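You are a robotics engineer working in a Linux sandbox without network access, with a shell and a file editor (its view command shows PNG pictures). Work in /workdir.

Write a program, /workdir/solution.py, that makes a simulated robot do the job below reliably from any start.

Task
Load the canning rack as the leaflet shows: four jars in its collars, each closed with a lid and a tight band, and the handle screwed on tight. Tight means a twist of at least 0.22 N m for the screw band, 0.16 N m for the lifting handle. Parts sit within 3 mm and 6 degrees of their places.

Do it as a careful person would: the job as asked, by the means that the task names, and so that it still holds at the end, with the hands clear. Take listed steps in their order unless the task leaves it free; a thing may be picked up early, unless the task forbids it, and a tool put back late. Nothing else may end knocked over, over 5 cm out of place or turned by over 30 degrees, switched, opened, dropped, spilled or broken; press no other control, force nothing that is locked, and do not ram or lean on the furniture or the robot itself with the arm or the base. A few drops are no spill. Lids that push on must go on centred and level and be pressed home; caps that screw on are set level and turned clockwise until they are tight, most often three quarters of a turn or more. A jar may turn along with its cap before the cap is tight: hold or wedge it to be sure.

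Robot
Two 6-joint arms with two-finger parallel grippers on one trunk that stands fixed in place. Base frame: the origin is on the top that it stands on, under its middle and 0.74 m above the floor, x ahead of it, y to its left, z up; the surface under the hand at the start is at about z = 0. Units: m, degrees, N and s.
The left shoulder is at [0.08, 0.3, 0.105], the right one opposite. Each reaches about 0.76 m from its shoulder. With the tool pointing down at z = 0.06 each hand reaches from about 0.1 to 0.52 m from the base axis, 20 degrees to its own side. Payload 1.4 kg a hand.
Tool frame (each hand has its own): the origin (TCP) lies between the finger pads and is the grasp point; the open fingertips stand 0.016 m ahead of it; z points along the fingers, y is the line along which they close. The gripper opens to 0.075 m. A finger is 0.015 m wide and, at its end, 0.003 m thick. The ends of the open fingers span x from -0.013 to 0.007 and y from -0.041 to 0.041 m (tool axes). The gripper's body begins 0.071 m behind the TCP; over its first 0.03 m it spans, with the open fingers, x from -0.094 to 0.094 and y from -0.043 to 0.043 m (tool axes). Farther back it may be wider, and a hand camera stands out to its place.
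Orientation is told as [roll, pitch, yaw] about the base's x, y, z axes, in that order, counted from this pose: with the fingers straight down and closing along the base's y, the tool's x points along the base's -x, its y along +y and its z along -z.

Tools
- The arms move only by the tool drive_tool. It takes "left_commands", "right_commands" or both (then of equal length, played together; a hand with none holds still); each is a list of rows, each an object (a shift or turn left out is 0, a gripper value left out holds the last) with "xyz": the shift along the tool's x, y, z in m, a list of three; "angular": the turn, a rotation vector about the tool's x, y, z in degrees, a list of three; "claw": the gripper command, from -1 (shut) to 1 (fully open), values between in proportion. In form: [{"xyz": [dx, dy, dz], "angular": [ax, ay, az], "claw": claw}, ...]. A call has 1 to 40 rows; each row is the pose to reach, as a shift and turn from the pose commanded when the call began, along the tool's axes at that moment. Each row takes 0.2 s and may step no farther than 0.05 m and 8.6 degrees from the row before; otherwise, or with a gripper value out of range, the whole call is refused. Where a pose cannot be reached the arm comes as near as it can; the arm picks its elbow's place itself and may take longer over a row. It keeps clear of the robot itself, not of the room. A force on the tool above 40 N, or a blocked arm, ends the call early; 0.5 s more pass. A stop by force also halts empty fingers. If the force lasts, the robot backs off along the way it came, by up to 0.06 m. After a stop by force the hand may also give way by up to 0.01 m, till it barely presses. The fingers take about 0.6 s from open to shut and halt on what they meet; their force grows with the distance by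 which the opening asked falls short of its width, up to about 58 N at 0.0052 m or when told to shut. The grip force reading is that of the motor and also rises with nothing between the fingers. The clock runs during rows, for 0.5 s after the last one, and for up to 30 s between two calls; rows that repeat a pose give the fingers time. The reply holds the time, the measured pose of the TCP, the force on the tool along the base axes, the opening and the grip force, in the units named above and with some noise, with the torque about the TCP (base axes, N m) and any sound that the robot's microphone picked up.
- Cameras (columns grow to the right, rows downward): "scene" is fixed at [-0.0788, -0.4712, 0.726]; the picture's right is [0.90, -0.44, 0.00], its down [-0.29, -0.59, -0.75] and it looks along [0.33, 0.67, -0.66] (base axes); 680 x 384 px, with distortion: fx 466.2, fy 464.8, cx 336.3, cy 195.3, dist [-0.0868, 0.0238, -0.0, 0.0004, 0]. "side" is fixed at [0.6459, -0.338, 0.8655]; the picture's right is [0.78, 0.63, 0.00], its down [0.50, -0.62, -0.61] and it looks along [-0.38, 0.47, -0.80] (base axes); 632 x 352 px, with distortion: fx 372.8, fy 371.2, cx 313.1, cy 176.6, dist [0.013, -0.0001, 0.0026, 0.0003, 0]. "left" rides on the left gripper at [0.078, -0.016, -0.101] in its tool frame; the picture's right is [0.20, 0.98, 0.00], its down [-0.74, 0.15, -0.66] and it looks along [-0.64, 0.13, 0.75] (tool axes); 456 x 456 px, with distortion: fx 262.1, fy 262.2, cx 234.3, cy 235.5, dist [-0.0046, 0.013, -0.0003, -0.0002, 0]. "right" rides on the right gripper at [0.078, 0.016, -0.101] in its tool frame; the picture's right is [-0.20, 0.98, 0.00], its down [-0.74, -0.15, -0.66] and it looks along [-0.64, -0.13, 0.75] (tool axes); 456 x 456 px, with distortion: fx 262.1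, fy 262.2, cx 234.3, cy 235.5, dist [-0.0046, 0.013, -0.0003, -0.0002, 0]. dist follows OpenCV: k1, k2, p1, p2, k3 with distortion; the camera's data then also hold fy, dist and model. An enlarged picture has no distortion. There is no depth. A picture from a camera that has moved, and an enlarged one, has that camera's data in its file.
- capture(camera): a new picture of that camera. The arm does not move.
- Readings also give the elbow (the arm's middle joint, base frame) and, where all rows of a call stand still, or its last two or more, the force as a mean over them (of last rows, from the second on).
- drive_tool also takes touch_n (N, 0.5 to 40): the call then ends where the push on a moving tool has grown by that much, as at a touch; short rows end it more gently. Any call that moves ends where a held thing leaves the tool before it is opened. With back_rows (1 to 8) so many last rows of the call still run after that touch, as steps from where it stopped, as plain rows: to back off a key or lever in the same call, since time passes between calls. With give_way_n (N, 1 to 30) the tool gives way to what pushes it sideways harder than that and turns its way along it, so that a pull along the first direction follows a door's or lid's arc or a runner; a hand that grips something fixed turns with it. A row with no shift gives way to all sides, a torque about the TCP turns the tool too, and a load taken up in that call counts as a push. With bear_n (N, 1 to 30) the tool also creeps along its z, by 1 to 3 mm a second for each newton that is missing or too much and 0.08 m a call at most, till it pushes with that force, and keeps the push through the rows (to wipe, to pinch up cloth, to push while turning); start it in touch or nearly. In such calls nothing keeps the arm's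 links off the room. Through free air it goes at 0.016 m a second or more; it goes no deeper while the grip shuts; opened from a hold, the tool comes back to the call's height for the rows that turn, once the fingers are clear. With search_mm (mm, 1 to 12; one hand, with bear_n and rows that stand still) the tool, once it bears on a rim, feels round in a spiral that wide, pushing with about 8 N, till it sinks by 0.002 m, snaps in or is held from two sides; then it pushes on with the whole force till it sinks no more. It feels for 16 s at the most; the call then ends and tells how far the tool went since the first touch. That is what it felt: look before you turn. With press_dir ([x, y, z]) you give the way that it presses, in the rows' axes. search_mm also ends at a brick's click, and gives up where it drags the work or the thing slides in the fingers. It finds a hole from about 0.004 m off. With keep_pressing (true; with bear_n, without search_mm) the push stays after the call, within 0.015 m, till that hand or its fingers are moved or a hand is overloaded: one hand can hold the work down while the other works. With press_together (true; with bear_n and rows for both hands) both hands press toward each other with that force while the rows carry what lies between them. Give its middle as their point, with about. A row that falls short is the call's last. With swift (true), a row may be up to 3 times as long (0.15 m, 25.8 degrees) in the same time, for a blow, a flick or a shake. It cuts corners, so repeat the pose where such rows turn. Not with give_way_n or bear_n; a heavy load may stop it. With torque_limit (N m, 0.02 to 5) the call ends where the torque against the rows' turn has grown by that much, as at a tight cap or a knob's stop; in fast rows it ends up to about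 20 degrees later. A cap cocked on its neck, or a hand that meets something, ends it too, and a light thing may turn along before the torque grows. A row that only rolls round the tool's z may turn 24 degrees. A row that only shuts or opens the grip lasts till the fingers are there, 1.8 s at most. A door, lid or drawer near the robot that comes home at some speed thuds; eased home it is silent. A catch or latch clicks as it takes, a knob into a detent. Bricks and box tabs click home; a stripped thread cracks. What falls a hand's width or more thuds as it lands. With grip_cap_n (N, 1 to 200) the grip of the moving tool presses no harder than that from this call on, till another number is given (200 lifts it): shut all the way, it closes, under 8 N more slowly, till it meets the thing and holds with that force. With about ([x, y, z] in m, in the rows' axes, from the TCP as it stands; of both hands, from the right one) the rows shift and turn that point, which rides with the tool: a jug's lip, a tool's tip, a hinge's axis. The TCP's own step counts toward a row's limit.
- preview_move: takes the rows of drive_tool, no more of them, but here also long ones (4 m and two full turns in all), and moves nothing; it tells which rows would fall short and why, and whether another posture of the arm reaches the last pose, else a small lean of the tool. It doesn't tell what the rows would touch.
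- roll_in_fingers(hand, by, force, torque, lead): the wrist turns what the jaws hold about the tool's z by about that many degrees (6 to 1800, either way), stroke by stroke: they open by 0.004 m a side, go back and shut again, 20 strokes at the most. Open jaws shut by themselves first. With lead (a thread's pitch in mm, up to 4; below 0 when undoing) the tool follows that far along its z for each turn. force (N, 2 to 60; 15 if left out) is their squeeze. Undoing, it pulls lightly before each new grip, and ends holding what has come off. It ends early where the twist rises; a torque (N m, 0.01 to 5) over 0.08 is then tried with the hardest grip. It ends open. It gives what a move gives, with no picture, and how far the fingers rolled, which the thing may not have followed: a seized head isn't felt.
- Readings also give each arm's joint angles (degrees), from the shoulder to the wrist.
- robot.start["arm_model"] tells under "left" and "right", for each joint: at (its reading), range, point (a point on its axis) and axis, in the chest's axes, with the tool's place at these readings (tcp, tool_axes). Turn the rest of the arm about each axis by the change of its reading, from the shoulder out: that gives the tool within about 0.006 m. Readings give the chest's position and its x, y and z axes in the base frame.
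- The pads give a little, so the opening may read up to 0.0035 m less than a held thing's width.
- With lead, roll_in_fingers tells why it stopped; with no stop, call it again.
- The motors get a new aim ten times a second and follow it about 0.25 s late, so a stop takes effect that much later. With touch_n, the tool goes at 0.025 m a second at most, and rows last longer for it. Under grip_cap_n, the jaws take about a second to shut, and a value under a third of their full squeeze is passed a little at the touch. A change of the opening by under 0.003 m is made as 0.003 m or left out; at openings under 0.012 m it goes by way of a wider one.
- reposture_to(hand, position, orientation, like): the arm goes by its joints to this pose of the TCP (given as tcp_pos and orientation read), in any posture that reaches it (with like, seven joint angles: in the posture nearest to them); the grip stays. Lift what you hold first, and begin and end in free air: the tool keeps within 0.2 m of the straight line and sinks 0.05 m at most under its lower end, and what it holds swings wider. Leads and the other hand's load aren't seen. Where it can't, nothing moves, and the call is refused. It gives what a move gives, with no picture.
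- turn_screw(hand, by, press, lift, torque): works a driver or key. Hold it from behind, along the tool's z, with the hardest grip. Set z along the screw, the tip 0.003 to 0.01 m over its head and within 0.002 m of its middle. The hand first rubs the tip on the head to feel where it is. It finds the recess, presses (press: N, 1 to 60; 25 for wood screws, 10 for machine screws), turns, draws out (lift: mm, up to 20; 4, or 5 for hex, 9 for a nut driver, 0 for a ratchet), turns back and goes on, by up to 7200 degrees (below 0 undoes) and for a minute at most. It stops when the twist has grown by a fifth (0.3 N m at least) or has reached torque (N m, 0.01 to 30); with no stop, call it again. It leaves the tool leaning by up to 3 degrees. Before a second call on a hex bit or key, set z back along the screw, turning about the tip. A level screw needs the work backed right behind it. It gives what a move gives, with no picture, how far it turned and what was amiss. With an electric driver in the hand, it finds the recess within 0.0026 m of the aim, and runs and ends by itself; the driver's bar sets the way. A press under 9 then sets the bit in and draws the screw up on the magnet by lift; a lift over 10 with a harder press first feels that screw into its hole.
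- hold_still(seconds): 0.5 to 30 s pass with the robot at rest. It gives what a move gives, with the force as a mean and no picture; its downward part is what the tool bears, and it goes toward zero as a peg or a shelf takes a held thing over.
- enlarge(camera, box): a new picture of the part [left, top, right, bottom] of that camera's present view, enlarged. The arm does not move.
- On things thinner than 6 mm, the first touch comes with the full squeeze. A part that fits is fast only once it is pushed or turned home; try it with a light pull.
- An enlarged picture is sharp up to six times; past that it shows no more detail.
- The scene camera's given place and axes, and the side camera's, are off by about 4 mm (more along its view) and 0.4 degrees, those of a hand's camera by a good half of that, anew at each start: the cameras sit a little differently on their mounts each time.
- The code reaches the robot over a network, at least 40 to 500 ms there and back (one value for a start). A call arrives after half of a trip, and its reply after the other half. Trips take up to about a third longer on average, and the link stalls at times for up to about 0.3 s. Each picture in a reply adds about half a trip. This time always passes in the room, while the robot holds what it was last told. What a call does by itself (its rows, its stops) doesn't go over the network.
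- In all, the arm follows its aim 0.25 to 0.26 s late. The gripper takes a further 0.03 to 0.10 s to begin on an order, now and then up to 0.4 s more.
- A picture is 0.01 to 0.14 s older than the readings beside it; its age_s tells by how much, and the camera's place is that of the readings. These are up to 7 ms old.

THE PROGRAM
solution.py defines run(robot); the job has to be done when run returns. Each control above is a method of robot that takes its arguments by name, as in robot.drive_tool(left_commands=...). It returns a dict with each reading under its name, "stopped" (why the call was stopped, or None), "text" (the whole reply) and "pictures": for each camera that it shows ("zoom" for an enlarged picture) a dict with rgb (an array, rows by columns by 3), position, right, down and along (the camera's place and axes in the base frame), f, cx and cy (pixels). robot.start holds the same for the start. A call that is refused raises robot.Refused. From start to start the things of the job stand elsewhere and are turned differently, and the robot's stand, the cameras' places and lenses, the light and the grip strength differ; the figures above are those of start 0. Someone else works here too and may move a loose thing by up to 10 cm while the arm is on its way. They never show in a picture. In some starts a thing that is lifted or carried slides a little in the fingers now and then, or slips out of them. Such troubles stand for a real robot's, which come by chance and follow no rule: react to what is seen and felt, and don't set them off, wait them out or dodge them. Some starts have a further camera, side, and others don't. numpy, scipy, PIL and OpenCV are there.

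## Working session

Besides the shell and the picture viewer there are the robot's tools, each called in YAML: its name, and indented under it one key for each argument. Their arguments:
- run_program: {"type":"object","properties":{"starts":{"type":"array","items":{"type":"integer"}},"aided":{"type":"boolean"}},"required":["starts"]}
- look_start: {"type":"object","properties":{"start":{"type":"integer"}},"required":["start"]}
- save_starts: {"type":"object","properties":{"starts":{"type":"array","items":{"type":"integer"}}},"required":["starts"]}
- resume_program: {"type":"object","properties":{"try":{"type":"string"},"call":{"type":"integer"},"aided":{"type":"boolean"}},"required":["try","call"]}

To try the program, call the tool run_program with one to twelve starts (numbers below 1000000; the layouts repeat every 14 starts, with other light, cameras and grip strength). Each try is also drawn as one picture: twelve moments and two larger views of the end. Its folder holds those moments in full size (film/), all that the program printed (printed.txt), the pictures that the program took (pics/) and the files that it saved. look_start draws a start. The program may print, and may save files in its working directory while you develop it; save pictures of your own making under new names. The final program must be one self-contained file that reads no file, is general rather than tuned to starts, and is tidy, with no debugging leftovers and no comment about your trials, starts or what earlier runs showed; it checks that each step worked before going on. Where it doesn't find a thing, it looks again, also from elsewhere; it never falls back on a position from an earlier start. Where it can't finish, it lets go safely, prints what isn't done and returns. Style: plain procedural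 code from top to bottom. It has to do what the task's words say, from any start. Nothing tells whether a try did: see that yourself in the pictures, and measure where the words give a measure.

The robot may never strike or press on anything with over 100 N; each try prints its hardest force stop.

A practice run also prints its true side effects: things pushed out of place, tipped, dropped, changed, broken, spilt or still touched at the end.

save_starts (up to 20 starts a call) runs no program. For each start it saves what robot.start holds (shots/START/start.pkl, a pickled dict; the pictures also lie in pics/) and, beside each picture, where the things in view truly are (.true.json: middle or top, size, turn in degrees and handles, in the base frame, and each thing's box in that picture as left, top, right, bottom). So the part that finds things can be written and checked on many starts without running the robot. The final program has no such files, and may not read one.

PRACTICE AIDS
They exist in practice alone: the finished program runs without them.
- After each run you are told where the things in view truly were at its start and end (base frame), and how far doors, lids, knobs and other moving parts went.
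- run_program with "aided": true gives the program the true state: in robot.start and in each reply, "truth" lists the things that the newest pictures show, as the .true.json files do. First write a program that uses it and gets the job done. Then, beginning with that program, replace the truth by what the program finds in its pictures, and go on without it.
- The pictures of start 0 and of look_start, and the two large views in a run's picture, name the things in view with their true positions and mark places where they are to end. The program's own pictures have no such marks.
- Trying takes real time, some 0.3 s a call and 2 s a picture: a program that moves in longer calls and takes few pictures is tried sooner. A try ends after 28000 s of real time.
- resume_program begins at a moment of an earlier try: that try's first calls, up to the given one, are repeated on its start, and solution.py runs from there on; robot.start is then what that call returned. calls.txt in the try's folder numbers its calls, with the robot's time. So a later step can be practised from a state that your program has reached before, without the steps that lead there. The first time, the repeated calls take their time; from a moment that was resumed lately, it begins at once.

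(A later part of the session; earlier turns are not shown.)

run_program:
  starts: [28,29,30,31,32,33,34,36,37,38,39,40]
  aided: true

```text
start 28: the program ran to its end; ended at 1423 s after 770 calls; force stops 0; side effects: none; picture: runs/042_start28/film.png
truly, at the start (base frame, m): canning rack middle [0.3, 0.2, 0.012], turned -90.0 degrees; currant jelly jar middle [0.072, 0.461, 0.032], turned -176.0 degrees; sealing lid middle [0.221, 0.529, 0.026], turned -92.0 degrees; currant jelly jar middle [0.366, 0.544, 0.032], turned 24.0 degrees; sealing lid middle [0.218, 0.445, 0.026], turned -92.0 degrees; currant jelly jar middle [0.303, 0.015, 0.032], turned -83.0 degrees; sealing lid middle [0.28, -0.097, 0.026], turned -90.0 degrees; currant jelly jar middle [0.383, -0.093, 0.032], turned -93.0 degrees; sealing lid middle [0.28, -0.181, 0.026], turned -90.0 degrees; lifting handle middle [0.474, 0.146, 0.012], turned 7.0 degrees; screw band middle [0.435, 0.324, 0.007], turned 177.0 degrees; screw band middle [0.171, 0.342, 0.007], turned 177.0 degrees; screw band middle [0.103, 0.089, 0.007], turned 105.0 degrees; screw band middle [0.538, -0.026, 0.007], turned 17.0 degrees; enamel canning pot middle [0.585, -0.3, 0.083], turned -90.0 degrees; canning leaflet middle [0.62, 0.317, 0.133], turned -84.0 degrees
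truly, at the end (base frame, m): canning rack middle [0.3, 0.196, 0.012], turned -91.0 degrees; currant jelly jar middle [0.344, 0.148, 0.036], turned -134.0 degrees; sealing lid middle [0.345, 0.149, 0.067], turned -6.0 degrees; currant jelly jar middle [0.347, 0.241, 0.036], turned 108.0 degrees; sealing lid middle [0.347, 0.24, 0.067], turned 20.0 degrees; currant jelly jar middle [0.253, 0.15, 0.036], turned 111.0 degrees; sealing lid middle [0.254, 0.242, 0.067], turned -135.0 degrees; currant jelly jar middle [0.254, 0.243, 0.036], turned -35.0 degrees; sealing lid middle [0.252, 0.15, 0.067], turned 98.0 degrees; lifting handle middle [0.3, 0.196, 0.067], turned -99.0 degrees; screw band middle [0.344, 0.148, 0.064], turned 121.0 degrees; screw band middle [0.254, 0.243, 0.064], turned 153.0 degrees; screw band middle [0.347, 0.241, 0.064], turned -133.0 degrees; screw band middle [0.253, 0.15, 0.064], turned 151.0 degrees; lid stand middle [0.22, 0.487, 0.012], turned -92.0 degrees; lid stand middle [0.28, -0.139, 0.012], turned -90.0 degrees
The rack is loaded: four jars with lids and tight bands, and the handle is tight.

start 29: the program ran to its end; ended at 1288 s after 694 calls; force stops 0; side effects: none; picture: runs/042_start29/film.png
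truly, at the start (base frame, m): canning rack middle [0.297, 0.204, 0.012], turned -90.0 degrees; currant jelly jar middle [0.152, 0.36, 0.032], turned -1.0 degrees; sealing lid middle [0.134, 0.548, 0.026], turned -56.0 degrees; currant jelly jar middle [0.39, 0.492, 0.032], turned 164.0 degrees; sealing lid middle [0.181, 0.478, 0.026], turned -56.0 degrees; currant jelly jar middle [0.146, -0.17, 0.032], turned -65.0 degrees; sealing lid middle [0.353, 0.002, 0.026], turned -92.0 degrees; currant jelly jar middle [0.122, 0.14, 0.032], turned -29.0 degrees; sealing lid middle [0.35, -0.082, 0.026], turned -92.0 degrees; lifting handle middle [0.42, -0.265, 0.012], turned -64.0 degrees; screw band middle [0.399, 0.36, 0.007], turned -80.0 degrees; screw band middle [0.47, 0.179, 0.007], turned -17.0 degrees; screw band middle [0.181, 0.009, 0.007], turned 22.0 degrees; screw band middle [0.367, -0.195, 0.007], turned -83.0 degrees; enamel canning pot middle [0.589, -0.309, 0.083], turned -89.0 degrees; canning leaflet middle [0.637, 0.185, 0.133], turned -90.0 degrees
truly, at the end (base frame, m): canning rack middle [0.296, 0.199, 0.012], turned -91.0 degrees; currant jelly jar middle [0.343, 0.243, 0.036], turned 104.0 degrees; sealing lid middle [0.343, 0.243, 0.067], turned 40.0 degrees; currant jelly jar middle [0.34, 0.151, 0.036], turned -130.0 degrees; sealing lid middle [0.34, 0.152, 0.067], turned 43.0 degrees; currant jelly jar middle [0.248, 0.153, 0.036], turned -91.0 degrees; sealing lid middle [0.252, 0.245, 0.067], turned 29.0 degrees; currant jelly jar middle [0.251, 0.245, 0.036], turned -163.0 degrees; sealing lid middle [0.249, 0.154, 0.067], turned -22.0 degrees; lifting handle middle [0.296, 0.199, 0.067], turned -5.0 degrees; screw band middle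 [0.248, 0.153, 0.064], turned -124.0 degrees; screw band middle [0.251, 0.245, 0.064], turned 138.0 degrees; screw band middle [0.343, 0.243, 0.064], turned 166.0 degrees; screw band middle [0.34, 0.151, 0.064], turned 90.0 degrees; lid stand middle [0.158, 0.513, 0.012], turned -56.0 degrees; lid stand middle [0.352, -0.04, 0.012], turned -92.0 degrees
The rack is loaded: four jars with lids and tight bands, and the handle is tight.

start 30: the program ran to its end; ended at 1508 s after 731 calls; force stops 0; side effects: none; picture: runs/042_start30/film.png
truly, at the start (base frame, m): canning rack middle [0.191, -0.145, 0.012], turned -167.0 degrees; currant jelly jar middle [0.104, 0.011, 0.032], turned -24.0 degrees; sealing lid middle [0.25, 0.094, 0.026], turned -88.0 degrees; currant jelly jar middle [0.361, 0.169, 0.032], turned 163.0 degrees; sealing lid middle [0.252, 0.01, 0.026], turned -88.0 degrees; currant jelly jar middle [0.339, -0.217, 0.032], turned 105.0 degrees; sealing lid middle [0.281, -0.464, 0.026], turned -79.0 degrees; currant jelly jar middle [0.132, -0.449, 0.032], turned 130.0 degrees; sealing lid middle [0.298, -0.547, 0.026], turned -79.0 degrees; lifting handle middle [0.337, -0.157, 0.012], turned -110.0 degrees; screw band middle [0.442, -0.103, 0.007], turned -102.0 degrees; screw band middle [0.452, 0.056, 0.007], turned -34.0 degrees; screw band middle [0.345, -0.348, 0.007], turned 8.0 degrees; screw band middle [0.461, -0.503, 0.007], turned 36.0 degrees; handle stand middle [0.44, -0.365, 0.011], turned -90.0 degrees; stoneware crock middle [0.585, 0.3, 0.076], turned -90.0 degrees
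truly, at the end (base frame, m): canning rack middle [0.193, -0.145, 0.012], turned -168.0 degrees; currant jelly jar middle [0.248, -0.182, 0.036], turned 174.0 degrees; sealing lid middle [0.141, -0.11, 0.067], turned 114.0 degrees; currant jelly jar middle [0.14, -0.11, 0.036], turned 0.0 degrees; sealing lid middle [0.156, -0.199, 0.067], turned -88.0 degrees; currant jelly jar middle [0.157, -0.199, 0.036], turned 132.0 degrees; sealing lid middle [0.23, -0.091, 0.067], turned 173.0 degrees; currant jelly jar middle [0.23, -0.091, 0.036], turned 48.0 degrees; sealing lid middle [0.248, -0.182, 0.067], turned -179.0 degrees; lifting handle middle [0.193, -0.145, 0.067], turned -100.0 degrees; screw band middle [0.23, -0.091, 0.064], turned -106.0 degrees; screw band middle [0.14, -0.11, 0.064], turned 126.0 degrees; screw band middle [0.248, -0.182, 0.064], turned 120.0 degrees; screw band middle [0.157, -0.199, 0.064], turned -50.0 degrees; lid stand middle [0.289, -0.505, 0.012], turned -79.0 degrees; lid stand middle [0.251, 0.052, 0.012], turned -88.0 degrees
The rack is loaded: four jars with lids and tight bands, and the handle is tight.

start 31: the program ran to its end; ended at 1947 s after 1007 calls; force stops 0; side effects: none; picture: runs/042_start31/film.png
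truly, at the start (base frame, m): canning rack middle [0.252, 0.244, 0.012], turned -99.0 degrees; currant jelly jar middle [0.379, 0.49, 0.032], turned 96.0 degrees; sealing lid middle [0.298, 0.616, 0.026], turned -100.0 degrees; currant jelly jar middle [0.433, 0.371, 0.032], turned 42.0 degrees; sealing lid middle [0.284, 0.534, 0.026], turned -100.0 degrees; currant jelly jar middle [0.251, 0.07, 0.032], turned -21.0 degrees; sealing lid middle [0.289, -0.037, 0.026], turned -102.0 degrees; currant jelly jar middle [0.416, -0.001, 0.032], turned 117.0 degrees; sealing lid middle [0.272, -0.119, 0.026], turned -102.0 degrees; lifting handle middle [0.471, 0.271, 0.012], turned 113.0 degrees; screw band middle [0.47, 0.543, 0.007], turned -98.0 degrees; screw band middle [0.266, 0.442, 0.007], turned -2.0 degrees; screw band middle [0.145, 0.022, 0.007], turned -173.0 degrees; screw band middle [0.35, -0.217, 0.007], turned -132.0 degrees; lid stand middle [0.291, 0.575, 0.012], turned -100.0 degrees; enamel canning pot middle [0.585, -0.25, 0.083], turned -90.0 degrees
truly, at the end (base frame, m): canning rack middle [0.252, 0.237, 0.012], turned -101.0 degrees; currant jelly jar middle [0.197, 0.201, 0.036], turned 136.0 degrees; sealing lid middle [0.197, 0.2, 0.067], turned -66.0 degrees; currant jelly jar middle [0.216, 0.29, 0.036], turned 167.0 degrees; sealing lid middle [0.216, 0.289, 0.067], turned 5.0 degrees; currant jelly jar middle [0.307, 0.273, 0.036], turned -159.0 degrees; sealing lid middle [0.289, 0.182, 0.067], turned 17.0 degrees; currant jelly jar middle [0.289, 0.183, 0.036], turned 46.0 degrees; sealing lid middle [0.307, 0.273, 0.067], turned 67.0 degrees; lifting handle middle [0.252, 0.237, 0.067], turned 142.0 degrees; screw band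 middle [0.216, 0.29, 0.064], turned -23.0 degrees; screw band middle [0.307, 0.273, 0.064], turned 30.0 degrees; screw band middle [0.289, 0.183, 0.064], turned -56.0 degrees; screw band middle [0.197, 0.201, 0.064], turned -58.0 degrees; lid stand middle [0.291, 0.575, 0.012], turned -100.0 degrees; lid stand middle [0.28, -0.078, 0.012], turned -102.0 degrees
The rack is loaded: four jars with lids and tight bands, and the handle is tight.

start 32: the program ran to its end; ended at 1542 s after 744 calls; force stops 0; side effects: none; picture: runs/042_start32/film.png
truly, at the start (base frame, m): canning rack middle [0.328, 0.231, 0.012], turned -4.0 degrees; currant jelly jar middle [0.124, 0.168, 0.032], turned 58.0 degrees; sealing lid middle [0.3, 0.453, 0.026], turned -98.0 degrees; currant jelly jar middle [0.183, 0.374, 0.032], turned 57.0 degrees; sealing lid middle [0.288, 0.37, 0.026], turned -98.0 degrees; currant jelly jar middle [0.083, -0.061, 0.032], turned 176.0 degrees; sealing lid middle [0.273, -0.08, 0.026], turned -115.0 degrees; currant jelly jar middle [0.398, -0.165, 0.032], turned 87.0 degrees; sealing lid middle [0.238, -0.157, 0.026], turned -115.0 degrees; lifting handle middle [0.146, -0.182, 0.012], turned 178.0 degrees; screw band middle [0.07, 0.466, 0.007], turned -37.0 degrees; screw band middle [0.421, 0.467, 0.007], turned 97.0 degrees; screw band middle [0.207, 0.044, 0.007], turned -105.0 degrees; screw band middle [0.55, -0.085, 0.007], turned 163.0 degrees; lid stand middle [0.294, 0.412, 0.012], turned -98.0 degrees; enamel canning pot middle [0.585, -0.3, 0.083], turned -90.0 degrees
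truly, at the end (base frame, m): canning rack middle [0.328, 0.226, 0.012], turned -5.0 degrees; currant jelly jar middle [0.37, 0.176, 0.036], turned 144.0 degrees; sealing lid middle [0.37, 0.176, 0.067], turned -67.0 degrees; currant jelly jar middle [0.379, 0.268, 0.036], turned 75.0 degrees; sealing lid middle [0.279, 0.185, 0.067], turned 10.0 degrees; currant jelly jar middle [0.279, 0.184, 0.036], turned -36.0 degrees; sealing lid middle [0.286, 0.274, 0.067], turned -168.0 degrees; currant jelly jar middle [0.287, 0.275, 0.036], turned -149.0 degrees; sealing lid middle [0.378, 0.267, 0.067], turned 154.0 degrees; lifting handle middle [0.328, 0.226, 0.067], turned -6.0 degrees; screw band middle [0.287, 0.275, 0.064], turned -67.0 degrees; screw band middle [0.37, 0.176, 0.064], turned -23.0 degrees; screw band middle [0.279, 0.184, 0.064], turned -14.0 degrees; screw band middle [0.379, 0.268, 0.064], turned -66.0 degrees; lid stand middle [0.294, 0.412, 0.012], turned -98.0 degrees; lid stand middle [0.256, -0.119, 0.012], turned -115.0 degrees
The rack is loaded: four jars with lids and tight bands, and the handle is tight.

start 33: the program ran to its end; ended at 1591 s after 812 calls; force stops 0; side effects: none; picture: runs/042_start33/film.png
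truly, at the start (base frame, m): canning rack middle [0.175, -0.079, 0.012], turned 25.0 degrees; currant jelly jar middle [0.062, 0.083, 0.032], turned -6.0 degrees; sealing lid middle [0.165, 0.169, 0.026], turned -105.0 degrees; currant jelly jar middle [0.357, 0.127, 0.032], turned 105.0 degrees; sealing lid middle [0.143, 0.088, 0.026], turned -105.0 degrees; currant jelly jar middle [0.238, -0.282, 0.032], turned 121.0 degrees; sealing lid middle [0.275, -0.368, 0.026], turned -90.0 degrees; currant jelly jar middle [0.341, -0.156, 0.032], turned 92.0 degrees; sealing lid middle [0.275, -0.452, 0.026], turned -90.0 degrees; lifting handle middle [0.388, -0.289, 0.017], turned 32.0 degrees; screw band middle [0.467, 0.02, 0.007], turned -21.0 degrees; screw band middle [0.431, 0.214, 0.007], turned -93.0 degrees; screw band middle [0.362, -0.478, 0.007], turned 34.0 degrees; screw band middle [0.139, -0.419, 0.007], turned -26.0 degrees; handle stand middle [0.378, -0.251, 0.011], turned -104.0 degrees; lid stand middle [0.275, -0.41, 0.012], turned -90.0 degrees
truly, at the end (base frame, m): canning rack middle [0.177, -0.083, 0.012], turned 24.0 degrees; currant jelly jar middle [0.154, -0.143, 0.036], turned -82.0 degrees; sealing lid middle [0.2, -0.024, 0.067], turned 45.0 degrees; currant jelly jar middle [0.2, -0.023, 0.036], turned -93.0 degrees; sealing lid middle [0.115, -0.06, 0.067], turned 32.0 degrees; currant jelly jar middle [0.238, -0.107, 0.036], turned -17.0 degrees; sealing lid middle [0.238, -0.107, 0.067], turned 155.0 degrees; currant jelly jar middle [0.116, -0.06, 0.036], turned -158.0 degrees; sealing lid middle [0.154, -0.144, 0.067], turned 175.0 degrees; lifting handle middle [0.177, -0.083, 0.067], turned -18.0 degrees; screw band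 middle [0.116, -0.06, 0.064], turned 86.0 degrees; screw band middle [0.2, -0.023, 0.064], turned -59.0 degrees; screw band middle [0.238, -0.107, 0.064], turned -52.0 degrees; screw band middle [0.154, -0.143, 0.064], turned 120.0 degrees; lid stand middle [0.275, -0.41, 0.012], turned -90.0 degrees; lid stand middle [0.154, 0.128, 0.012], turned -105.0 degrees
The rack is loaded: four jars with lids and tight bands, and the handle is tight.

start 34: the program ran to its end; ended at 1317 s after 721 calls; force stops 0; side effects: none; picture: runs/042_start34/film.png
truly, at the start (base frame, m): canning rack middle [0.347, 0.112, 0.012], turned -89.0 degrees; currant jelly jar middle [0.203, 0.251, 0.032], turned 93.0 degrees; sealing lid middle [0.247, 0.426, 0.026], turned -80.0 degrees; currant jelly jar middle [0.122, 0.082, 0.032], turned 41.0 degrees; sealing lid middle [0.261, 0.343, 0.026], turned -80.0 degrees; currant jelly jar middle [0.139, -0.058, 0.032], turned -115.0 degrees; sealing lid middle [0.278, -0.165, 0.026], turned -102.0 degrees; currant jelly jar middle [0.215, 0.038, 0.032], turned -93.0 degrees; sealing lid middle [0.261, -0.247, 0.026], turned -102.0 degrees; lifting handle middle [0.457, -0.243, 0.012], turned -3.0 degrees; screw band middle [0.16, 0.548, 0.007], turned -120.0 degrees; screw band middle [0.352, 0.347, 0.007], turned 60.0 degrees; screw band middle [0.403, -0.163, 0.007], turned -52.0 degrees; screw band middle [0.065, -0.166, 0.007], turned 0.0 degrees; lid stand middle [0.27, -0.206, 0.012], turned -102.0 degrees; handle stand middle [0.44, -0.065, 0.011], turned -90.0 degrees
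truly, at the end (base frame, m): canning rack middle [0.345, 0.108, 0.012], turned -91.0 degrees; currant jelly jar middle [0.392, 0.154, 0.036], turned -171.0 degrees; sealing lid middle [0.391, 0.061, 0.067], turned -36.0 degrees; currant jelly jar middle [0.298, 0.062, 0.036], turned -52.0 degrees; sealing lid middle [0.298, 0.154, 0.067], turned 48.0 degrees; currant jelly jar middle [0.299, 0.154, 0.036], turned 122.0 degrees; sealing lid middle [0.391, 0.154, 0.067], turned -74.0 degrees; currant jelly jar middle [0.391, 0.061, 0.036], turned 13.0 degrees; sealing lid middle [0.299, 0.061, 0.067], turned 18.0 degrees; lifting handle middle [0.345, 0.108, 0.067], turned -49.0 degrees; screw band middle [0.391, 0.061, 0.064], turned 153.0 degrees; screw band middle [0.299, 0.154, 0.064], turned 58.0 degrees; screw band middle [0.298, 0.062, 0.064], turned 12.0 degrees; screw band middle [0.392, 0.154, 0.064], turned 16.0 degrees; lid stand middle [0.254, 0.384, 0.012], turned -80.0 degrees; lid stand middle [0.27, -0.206, 0.012], turned -102.0 degrees
The rack is loaded: four jars with lids and tight bands, and the handle is tight.

start 36: the program ran to its end; ended at 1234 s after 728 calls; force stops 0; side effects: none; picture: runs/042_start36/film.png
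truly, at the start (base frame, m): canning rack middle [0.234, 0.078, 0.012], turned -111.0 degrees; currant jelly jar middle [0.414, 0.221, 0.032], turned -172.0 degrees; sealing lid middle [0.287, 0.495, 0.026], turned -108.0 degrees; currant jelly jar middle [0.164, 0.241, 0.032], turned 177.0 degrees; sealing lid middle [0.261, 0.415, 0.026], turned -108.0 degrees; currant jelly jar middle [0.154, -0.176, 0.032], turned 20.0 degrees; sealing lid middle [0.257, -0.099, 0.026], turned -89.0 degrees; currant jelly jar middle [0.466, 0.064, 0.032], turned -70.0 degrees; sealing lid middle [0.259, -0.183, 0.026], turned -89.0 degrees; lifting handle middle [0.37, -0.17, 0.012], turned 60.0 degrees; screw band middle [0.271, 0.281, 0.007], turned -109.0 degrees; screw band middle [0.358, 0.329, 0.007], turned -5.0 degrees; screw band middle [0.498, -0.209, 0.007], turned 125.0 degrees; screw band middle [0.35, -0.235, 0.007], turned 131.0 degrees; enamel canning pot middle [0.585, -0.4, 0.083], turned -90.0 degrees; lid stand middle [0.274, 0.455, 0.012], turned -108.0 degrees
truly, at the end (base frame, m): canning rack middle [0.231, 0.075, 0.012], turned -113.0 degrees; currant jelly jar middle [0.291, 0.099, 0.036], turned 111.0 degrees; sealing lid middle [0.29, 0.098, 0.067], turned -24.0 degrees; currant jelly jar middle [0.206, 0.134, 0.036], turned -53.0 degrees; sealing lid middle [0.206, 0.134, 0.067], turned -1.0 degrees; currant jelly jar middle [0.255, 0.015, 0.036], turned 132.0 degrees; sealing lid middle [0.172, 0.049, 0.067], turned 123.0 degrees; currant jelly jar middle [0.171, 0.049, 0.036], turned 84.0 degrees; sealing lid middle [0.256, 0.014, 0.067], turned 72.0 degrees; lifting handle middle [0.231, 0.075, 0.067], turned -128.0 degrees; screw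 band middle [0.206, 0.134, 0.064], turned -66.0 degrees; screw band middle [0.291, 0.099, 0.064], turned 20.0 degrees; screw band middle [0.255, 0.015, 0.064], turned -114.0 degrees; screw band middle [0.171, 0.049, 0.064], turned -127.0 degrees; lid stand middle [0.274, 0.455, 0.012], turned -108.0 degrees; lid stand middle [0.258, -0.141, 0.012], turned -89.0 degrees
The rack is loaded: four jars with lids and tight bands, and the handle is tight.

start 37: the program ran to its end; ended at 1226 s after 704 calls; force stops 0; side effects: none; picture: runs/042_start37/film.png
truly, at the start (base frame, m): canning rack middle [0.289, 0.293, 0.012], turned 96.0 degrees; currant jelly jar middle [0.064, 0.44, 0.032], turned 97.0 degrees; sealing lid middle [0.225, 0.556, 0.026], turned -109.0 degrees; currant jelly jar middle [0.362, 0.475, 0.032], turned -163.0 degrees; sealing lid middle [0.198, 0.476, 0.026], turned -109.0 degrees; currant jelly jar middle [0.251, 0.144, 0.032], turned 96.0 degrees; sealing lid middle [0.263, 0.057, 0.026], turned -96.0 degrees; currant jelly jar middle [0.44, 0.177, 0.032], turned 59.0 degrees; sealing lid middle [0.254, -0.027, 0.026], turned -96.0 degrees; lifting handle middle [0.427, 0.272, 0.012], turned -162.0 degrees; screw band middle [0.362, 0.711, 0.007], turned 137.0 degrees; screw band middle [0.372, 0.582, 0.007], turned 122.0 degrees; screw band middle [0.385, -0.018, 0.007], turned 129.0 degrees; screw band middle [0.138, 0.205, 0.007], turned 33.0 degrees; enamel canning pot middle [0.585, -0.25, 0.083], turned -90.0 degrees; canning leaflet middle [0.629, 0.292, 0.133], turned -89.0 degrees
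truly, at the end (base frame, m): canning rack middle [0.29, 0.29, 0.012], turned 95.0 degrees; currant jelly jar middle [0.332, 0.339, 0.036], turned -165.0 degrees; sealing lid middle [0.248, 0.239, 0.067], turned -24.0 degrees; currant jelly jar middle [0.24, 0.33, 0.036], turned -15.0 degrees; sealing lid middle [0.332, 0.339, 0.067], turned 23.0 degrees; currant jelly jar middle [0.34, 0.247, 0.036], turned -60.0 degrees; sealing lid middle [0.239, 0.33, 0.067], turned 134.0 degrees; currant jelly jar middle [0.249, 0.238, 0.036], turned -11.0 degrees; sealing lid middle [0.34, 0.247, 0.067], turned 126.0 degrees; lifting handle middle [0.29, 0.29, 0.067], turned 42.0 degrees; screw band middle [0.249, 0.238, 0.064], turned 130.0 degrees; screw band middle [0.34, 0.247, 0.064], turned -131.0 degrees; screw band middle [0.24, 0.33, 0.064], turned 9.0 degrees; screw band middle [0.332, 0.339, 0.064], turned 128.0 degrees; lid stand middle [0.212, 0.516, 0.012], turned -109.0 degrees; lid stand middle [0.259, 0.015, 0.012], turned -96.0 degrees
The rack is loaded: four jars with lids and tight bands, and the handle is tight.

start 38: the program ran to its end; ended at 1633 s after 766 calls; force stops 0; side effects: none; picture: runs/042_start38/film.png
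truly, at the start (base frame, m): canning rack middle [0.246, -0.21, 0.012], turned -154.0 degrees; currant jelly jar middle [0.448, -0.111, 0.032], turned -121.0 degrees; sealing lid middle [0.323, 0.091, 0.026], turned -112.0 degrees; currant jelly jar middle [0.167, 0.043, 0.032], turned 127.0 degrees; sealing lid middle [0.292, 0.013, 0.026], turned -112.0 degrees; currant jelly jar middle [0.308, -0.469, 0.032], turned 15.0 degrees; sealing lid middle [0.294, -0.571, 0.026], turned -95.0 degrees; currant jelly jar middle [0.205, -0.776, 0.032], turned 83.0 degrees; sealing lid middle [0.286, -0.654, 0.026], turned -95.0 degrees; lifting handle middle [0.283, -0.756, 0.012], turned -111.0 degrees; screw band middle [0.076, -0.121, 0.007], turned -116.0 degrees; screw band middle [0.433, -0.312, 0.007], turned -27.0 degrees; screw band middle [0.131, -0.555, 0.007], turned 111.0 degrees; screw band middle [0.521, -0.59, 0.007], turned 15.0 degrees; handle stand middle [0.44, -0.465, 0.011], turned -90.0 degrees; stoneware crock middle [0.585, 0.2, 0.076], turned -90.0 degrees
truly, at the end (base frame, m): canning rack middle [0.249, -0.213, 0.012], turned -155.0 degrees; currant jelly jar middle [0.226, -0.275, 0.036], turned -43.0 degrees; sealing lid middle [0.309, -0.236, 0.067], turned -92.0 degrees; currant jelly jar middle [0.273, -0.152, 0.036], turned -105.0 degrees; sealing lid middle [0.272, -0.152, 0.067], turned -50.0 degrees; currant jelly jar middle [0.188, -0.192, 0.036], turned 28.0 degrees; sealing lid middle [0.188, -0.195, 0.07], turned 50.0 degrees; currant jelly jar middle [0.31, -0.236, 0.036], turned 60.0 degrees; sealing lid middle [0.226, -0.275, 0.067], turned 32.0 degrees; lifting handle middle [0.283, -0.756, 0.012], turned -111.0 degrees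; screw band middle [0.31, -0.236, 0.064], turned -76.0 degrees; screw band middle [0.273, -0.152, 0.064], turned -176.0 degrees; screw band middle [0.226, -0.275, 0.064], turned -109.0 degrees; screw band middle [0.151, -0.117, 0.007], turned -40.0 degrees; lid stand middle [0.29, -0.612, 0.012], turned -95.0 degrees; lid stand middle [0.307, 0.052, 0.012], turned -112.0 degrees
Not finished, as no band can be gripped without knocking something. Still to be fitted: band, handle.

start 39: the program ran to its end; ended at 1355 s after 739 calls; force stops 0; side effects: none; picture: runs/042_start39/film.png
truly, at the start (base frame, m): canning rack middle [0.281, 0.201, 0.012], turned -80.0 degrees; currant jelly jar middle [0.302, 0.391, 0.032], turned -7.0 degrees; sealing lid middle [0.278, 0.575, 0.026], turned -88.0 degrees; currant jelly jar middle [0.51, 0.457, 0.032], turned 10.0 degrees; sealing lid middle [0.282, 0.491, 0.026], turned -88.0 degrees; currant jelly jar middle [0.438, -0.075, 0.032], turned -77.0 degrees; sealing lid middle [0.259, 0.04, 0.026], turned -78.0 degrees; currant jelly jar middle [0.455, 0.152, 0.032], turned 17.0 degrees; sealing lid middle [0.277, -0.042, 0.026], turned -78.0 degrees; lifting handle middle [0.427, 0.366, 0.012], turned 107.0 degrees; screw band middle [0.4, 0.516, 0.007], turned 71.0 degrees; screw band middle [0.126, 0.438, 0.007], turned 164.0 degrees; screw band middle [0.094, 0.05, 0.007], turned 121.0 degrees; screw band middle [0.313, -0.236, 0.007], turned 160.0 degrees; enamel canning pot middle [0.585, -0.3, 0.083], turned -90.0 degrees; canning leaflet middle [0.629, 0.135, 0.133], turned -95.0 degrees
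truly, at the end (base frame, m): canning rack middle [0.28, 0.196, 0.012], turned -81.0 degrees; currant jelly jar middle [0.333, 0.157, 0.036], turned 91.0 degrees; sealing lid middle [0.319, 0.248, 0.067], turned 19.0 degrees; currant jelly jar middle [0.318, 0.248, 0.036], turned -178.0 degrees; sealing lid middle [0.242, 0.143, 0.067], turned 6.0 degrees; currant jelly jar middle [0.242, 0.143, 0.036], turned 137.0 degrees; sealing lid middle [0.228, 0.234, 0.067], turned 100.0 degrees; currant jelly jar middle [0.228, 0.233, 0.036], turned -37.0 degrees; sealing lid middle [0.332, 0.157, 0.067], turned 163.0 degrees; lifting handle middle [0.28, 0.196, 0.067], turned -48.0 degrees; screw band middle [0.318, 0.248, 0.064], turned 138.0 degrees; screw band middle [0.228, 0.233, 0.064], turned -167.0 degrees; screw band middle [0.242, 0.143, 0.064], turned 48.0 degrees; screw band middle [0.333, 0.157, 0.064], turned -63.0 degrees; lid stand middle [0.28, 0.533, 0.012], turned -88.0 degrees; enamel canning pot middle [0.585, -0.3, 0.083], turned -90.0 degrees
The rack is loaded: four jars with lids and tight bands, and the handle is tight.

start 40: the program ran to its end; ended at 1339 s after 754 calls; force stops 0; side effects: none; picture: runs/042_start40/film.png
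truly, at the start (base frame, m): canning rack middle [0.166, 0.121, 0.012], turned -164.0 degrees; currant jelly jar middle [0.475, 0.425, 0.032], turned 6.0 degrees; sealing lid middle [0.209, 0.377, 0.026], turned -75.0 degrees; currant jelly jar middle [0.336, 0.058, 0.032], turned 158.0 degrees; sealing lid middle [0.23, 0.296, 0.026], turned -75.0 degrees; currant jelly jar middle [0.308, -0.054, 0.032], turned -125.0 degrees; sealing lid middle [0.284, -0.186, 0.026], turned -85.0 degrees; currant jelly jar middle [0.118, -0.077, 0.032], turned -108.0 degrees; sealing lid middle [0.291, -0.27, 0.026], turned -85.0 degrees; lifting handle middle [0.396, -0.3, 0.012], turned -19.0 degrees; screw band middle [0.447, 0.254, 0.007], turned 0.0 degrees; screw band middle [0.335, 0.319, 0.007], turned -93.0 degrees; screw band middle [0.42, 0.096, 0.007], turned -102.0 degrees; screw band middle [0.201, -0.17, 0.007], turned 169.0 degrees; lid stand middle [0.287, -0.228, 0.012], turned -85.0 degrees; lid stand middle [0.219, 0.337, 0.012], turned -75.0 degrees
truly, at the end (base frame, m): canning rack middle [0.162, 0.12, 0.012], turned -165.0 degrees; currant jelly jar middle [0.218, 0.087, 0.036], turned -150.0 degrees; sealing lid middle [0.194, 0.176, 0.067], turned -46.0 degrees; currant jelly jar middle [0.194, 0.175, 0.036], turned -69.0 degrees; sealing lid middle [0.105, 0.151, 0.067], turned -122.0 degrees; currant jelly jar middle [0.13, 0.064, 0.036], turned 2.0 degrees; sealing lid middle [0.219, 0.087, 0.067], turned 22.0 degrees; currant jelly jar middle [0.105, 0.152, 0.036], turned -122.0 degrees; sealing lid middle [0.13, 0.064, 0.067], turned 76.0 degrees; lifting handle middle [0.162, 0.12, 0.067], turned -74.0 degrees; screw band middle [0.105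, 0.152, 0.064], turned 126.0 degrees; screw band middle [0.218, 0.087, 0.064], turned -86.0 degrees; screw band middle [0.194, 0.175, 0.064], turned 19.0 degrees; screw band middle [0.13, 0.064, 0.064], turned -161.0 degrees; lid stand middle [0.219, 0.337, 0.012], turned -75.0 degrees; lid stand middle [0.287, -0.228, 0.012], turned -85.0 degrees
The rack is loaded: four jars with lids and tight bands, and the handle is tight.
```

```bash
cd /workdir; for d in runs/042_start*; do echo "== $d"; grep -E "STOP|pick_up False|put_in_slot False|sits False|let_slip|find_rack_again|SEARCH|Error|set_aside|stand_up|feel_bench|feel_home|SOUND" $d/log.txt | grep -v "torque_limit" | cut -c1-170 | head -24; done
```

```text
== runs/042_start28
[  85  154.4]   feel_bench left -3.1
[  92  172.2]   feel_bench right 2.8
[ 196  362.8] pick_up False l [ 256.2 -169.1  119. ] q [-67.  50.  33.  74.   1.  -1.] lean 20 F [-2.2, 6.5, -3.1] M [-0.08, 0.07, 0.0] w 0.075 g 0.0
[ 318  559.1] set_aside
[ 342  603.9] set_aside
[ 662 1185.4]   set_aside
== runs/042_start29
[  86  155.4]   feel_bench left 3.2
[  94  170.3]   feel_bench right 2.5
[ 384  662.6] set_aside
== runs/042_start30
[  75  155.2]   feel_bench left -0.2
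[  91  187.5]   feel_bench right 0.8
[ 370  719.4] pick_up False l [433.7  61.7 116.9] q [ -27.   35.   60.   84.    0. -108.] lean 0 F [5.0, -3.3, 0.9] M [0.0, 0.04, 0.03] w 0.072 g 0.0
[ 631 1245.9]   set_aside
== runs/042_start31
[  84  170.2]   feel_bench left 0.2
[  91  184.2]   feel_bench right 0.8
[ 103  217.1]      STOP {} stopped in row 5 (left hand): the held thing left the tool; the commanded pose is now the measured one
[ 103  217.1]   let_slip l [414.2   9.2 104.4] q [-39.  51.  34.  85.   2.   4.] lean 10 F [-0.1, -0.8, 0.7] M [0.01, 0.0, 0.0] w 0.0357 g 0.1
[ 106  220.5] pick_up False l [359.7  55.3 168.6] q [-39.  25.  63.  78.   2.   4.] lean 15 F [3.5, -2.6, 2.0] M [0.0, 0.02, -0.01] w 0.0749 g 0.1
[ 279  526.7]   sits False
[ 279  526.7] put_in_slot False
[ 318  589.5]      STOP {} stopped in row 11 (left hand): the held thing left the tool; the commanded pose is now the measured one
[ 318  589.5]   let_slip l [312.6 206.6 120.7] q [-18.  10.  95.  76.   1. -15.] lean 0 F [2.1, -1.7, 0.7] M [0.0, -0.01, 0.0] w 0.0312 g 0.1
[ 321  593.0]     find_rack_again
[ 323  596.3] put_in_slot False
[ 323  596.3] SEARCH lid
[ 360  673.9] pick_up False l [319.6 142.2 117.1] q [-35.  17.  87.  77.   2.  32.] lean 0 F [0.1, 0.3, -0.9] M [-0.02, -0.02, 0.01] w 0.0661 g 0.0
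[ 360  673.9] SEARCH lid
[ 391  740.9] pick_up False l [321.  147.  117.2] q [-34.  17.  87.  77.   2.  33.] lean 0 F [-0.7, -0.8, -1.9] M [0.01, 0.03, 0.04] w 0.0661 g 0.1
[ 391  740.9] SEARCH lid
[ 451  855.5] set_aside
[ 485  917.5]   sits False
[ 485  917.5] put_in_slot False
[ 514  960.7]   sits False
[ 514  960.7] put_in_slot False
[ 544 1004.7]   sits False
[ 544 1004.7] put_in_slot False
[ 576 1051.0]   sits False
== runs/042_start32
[  86  177.3]   feel_bench left -1.9
[  96  194.5]   feel_bench right 3.9
[ 106  227.0]      STOP {} stopped in row 6 (left hand): the held thing left the tool; the commanded pose is now the measured one
[ 106  227.0]   let_slip l [ 72.2 -61.6 130.6] q [-77.  20.  80.  77.  10. -86.] lean 10 F [1.9, -3.7, 1.0] M [0.02, 0.01, -0.05] w 0.023 g 0.1
[ 109  233.3] pick_up False l [ 69.2  10.1 169.9] q [-89.   0.  91.  69.   0.  -2.] lean 15 F [0.5, 1.9, -0.5] M [0.04, -0.03, 0.01] w 0.0748 g 0.1
[ 169  361.2] set_aside
[ 568 1137.3] set_aside
== runs/042_start33
[  84  166.3]   feel_bench left -0.6
[ 100  195.5]   feel_bench right 2.7
[ 176  330.6] SEARCH jar
[ 703 1320.0]   pick_up False r [ 363.3 -258.1  116.9] q [ 6.  8. 97. 69.  9. 57.] lean 12 F [3.4, 0.5, 1.0] M [0.0, -0.02, 0.02] w 0.0295 g 0.1
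[ 716 1345.7]   set_aside
== runs/042_start34
[  81  151.0]   feel_bench left 0.8
[  93  175.6]   feel_bench right 0.9
[ 314  528.5] pick_up False l [350.8 344.6 115.2] q [ 9. 15. 90. 75. -0.  2.] lean 0 F [-0.4, -0.5, -0.3] M [-0.04, -0.02, 0.04] w 0.0716 g 0.1
[ 534  944.9] set_aside
== runs/042_start36
[  88  149.4]   feel_bench left 1.8
[ 100  166.9]   feel_bench right 1.5
[ 196  329.7]   feel_home 20.5 l [188.1  77.9  71. ] q [-72.   8. 111.  70.  -8.  55.] lean 10 F [-0.5, 1.5, -3.2] M [-0.01, -0.06, 0.0] w 0.0554 g 23.7
[ 547  888.4] set_aside
== runs/042_start37
[  84  141.4]   feel_bench left 1.8
[  90  155.7]   feel_bench right -0.6
[ 369  593.8] set_aside
[ 602 1003.5]   set_aside
== runs/042_start38
[  75  165.2]   feel_bench left 0.0
[  91  199.2]   feel_bench right 1.3
[ 104  228.6]      STOP {} stopped in row 1 (right hand): the held thing left the tool; the commanded pose is now the measured one
[ 104  228.6]   let_slip r [ 315.6 -463.3  133.5] q [-31.  18.  82.  83.   2.   2.] lean 0 F [0.9, -1.3, -1.9] M [-0.02, -0.05, 0.03] w 0.0246 g 0.0
[ 107  232.5] put_in_slot False
[ 134  295.9] pick_up False r [171.4  39.4 134.7] q [ 77.  22.  76.  84.   1. -73.] lean 0 F [-0.8, -4.9, -3.4] M [0.03, 0.02, -0.04] w 0.0747 g 0.1
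[ 175  385.6]   find_rack_again
[ 234  506.7]   find_rack_again
[ 239  517.7]   find_rack_again
[ 244  529.6]   find_rack_again
[ 249  541.1]   find_rack_again
[ 357  754.8]      STOP {} stopped in row 7 (right hand): the held thing left the tool; the commanded pose is now the measured one
[ 357  754.8]   let_slip r [ 138.9 -553.6  116.6] q [-71.   9.  97.  77.   3.   3.] lean 0 F [-0.6, 0.4, 0.1] M [0.02, -0.01, -0.01] w 0.0256 g 0.0
[ 360  758.5] pick_up False r [ 117.6 -486.9  169.6] q [-70. -19. 110.  78.   3.   4.] lean 15 F [1.0, -1.2, 2.6] M [0.05, -0.01, 0.03] w 0.075 g 0.1
[ 588 1272.9] set_aside
[ 623 1358.4]   feel_home 4.9 r [ 192.2 -187.6   82.7] q [ 51. -14. 127.  71.   2. -53.] lean 1 F [-1.0, -0.3, 3.4] M [0.02, -0.09, 0.0] w 0.0517 g 23.6
[ 626 1361.8]   sits False
[ 626 1361.8] put_in_slot False
[ 651 1402.5]   sits False
[ 651 1402.5] put_in_slot False
[ 678 1446.8]   sits False
[ 678 1446.8] put_in_slot False
[ 688 1466.4]      STOP {} stopped in row 4 (right hand): the held thing left the tool; the commanded pose is now the measured one
[ 688 1466.4]   let_slip r [ 241.3 -165.8  119.4] q [ 45.  -4. 110.  77.   1. -58.] lean 0 F [-0.2, -0.2, -0.8] M [0.01, -0.03, -0.08] w 0.0243 g 0.0
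== runs/042_start39
[  81  149.7]   feel_bench left -2.3
[  91  166.1]   feel_bench right 0.3
[ 176  324.8] set_aside
[ 405  706.3] set_aside
[ 491  864.5] pick_up False l [120.2 438.3 117.5] q [ 57. -19. 121.  76.  -0.  34.] lean 0 F [-0.2, 0.1, -2.2] M [0.07, -0.02, -0.01] w 0.0718 g 0.0
[ 637 1130.2]   set_aside
== runs/042_start40
[  90  163.4]   feel_bench left 1.3
[ 101  183.4]   feel_bench right 0.0
```

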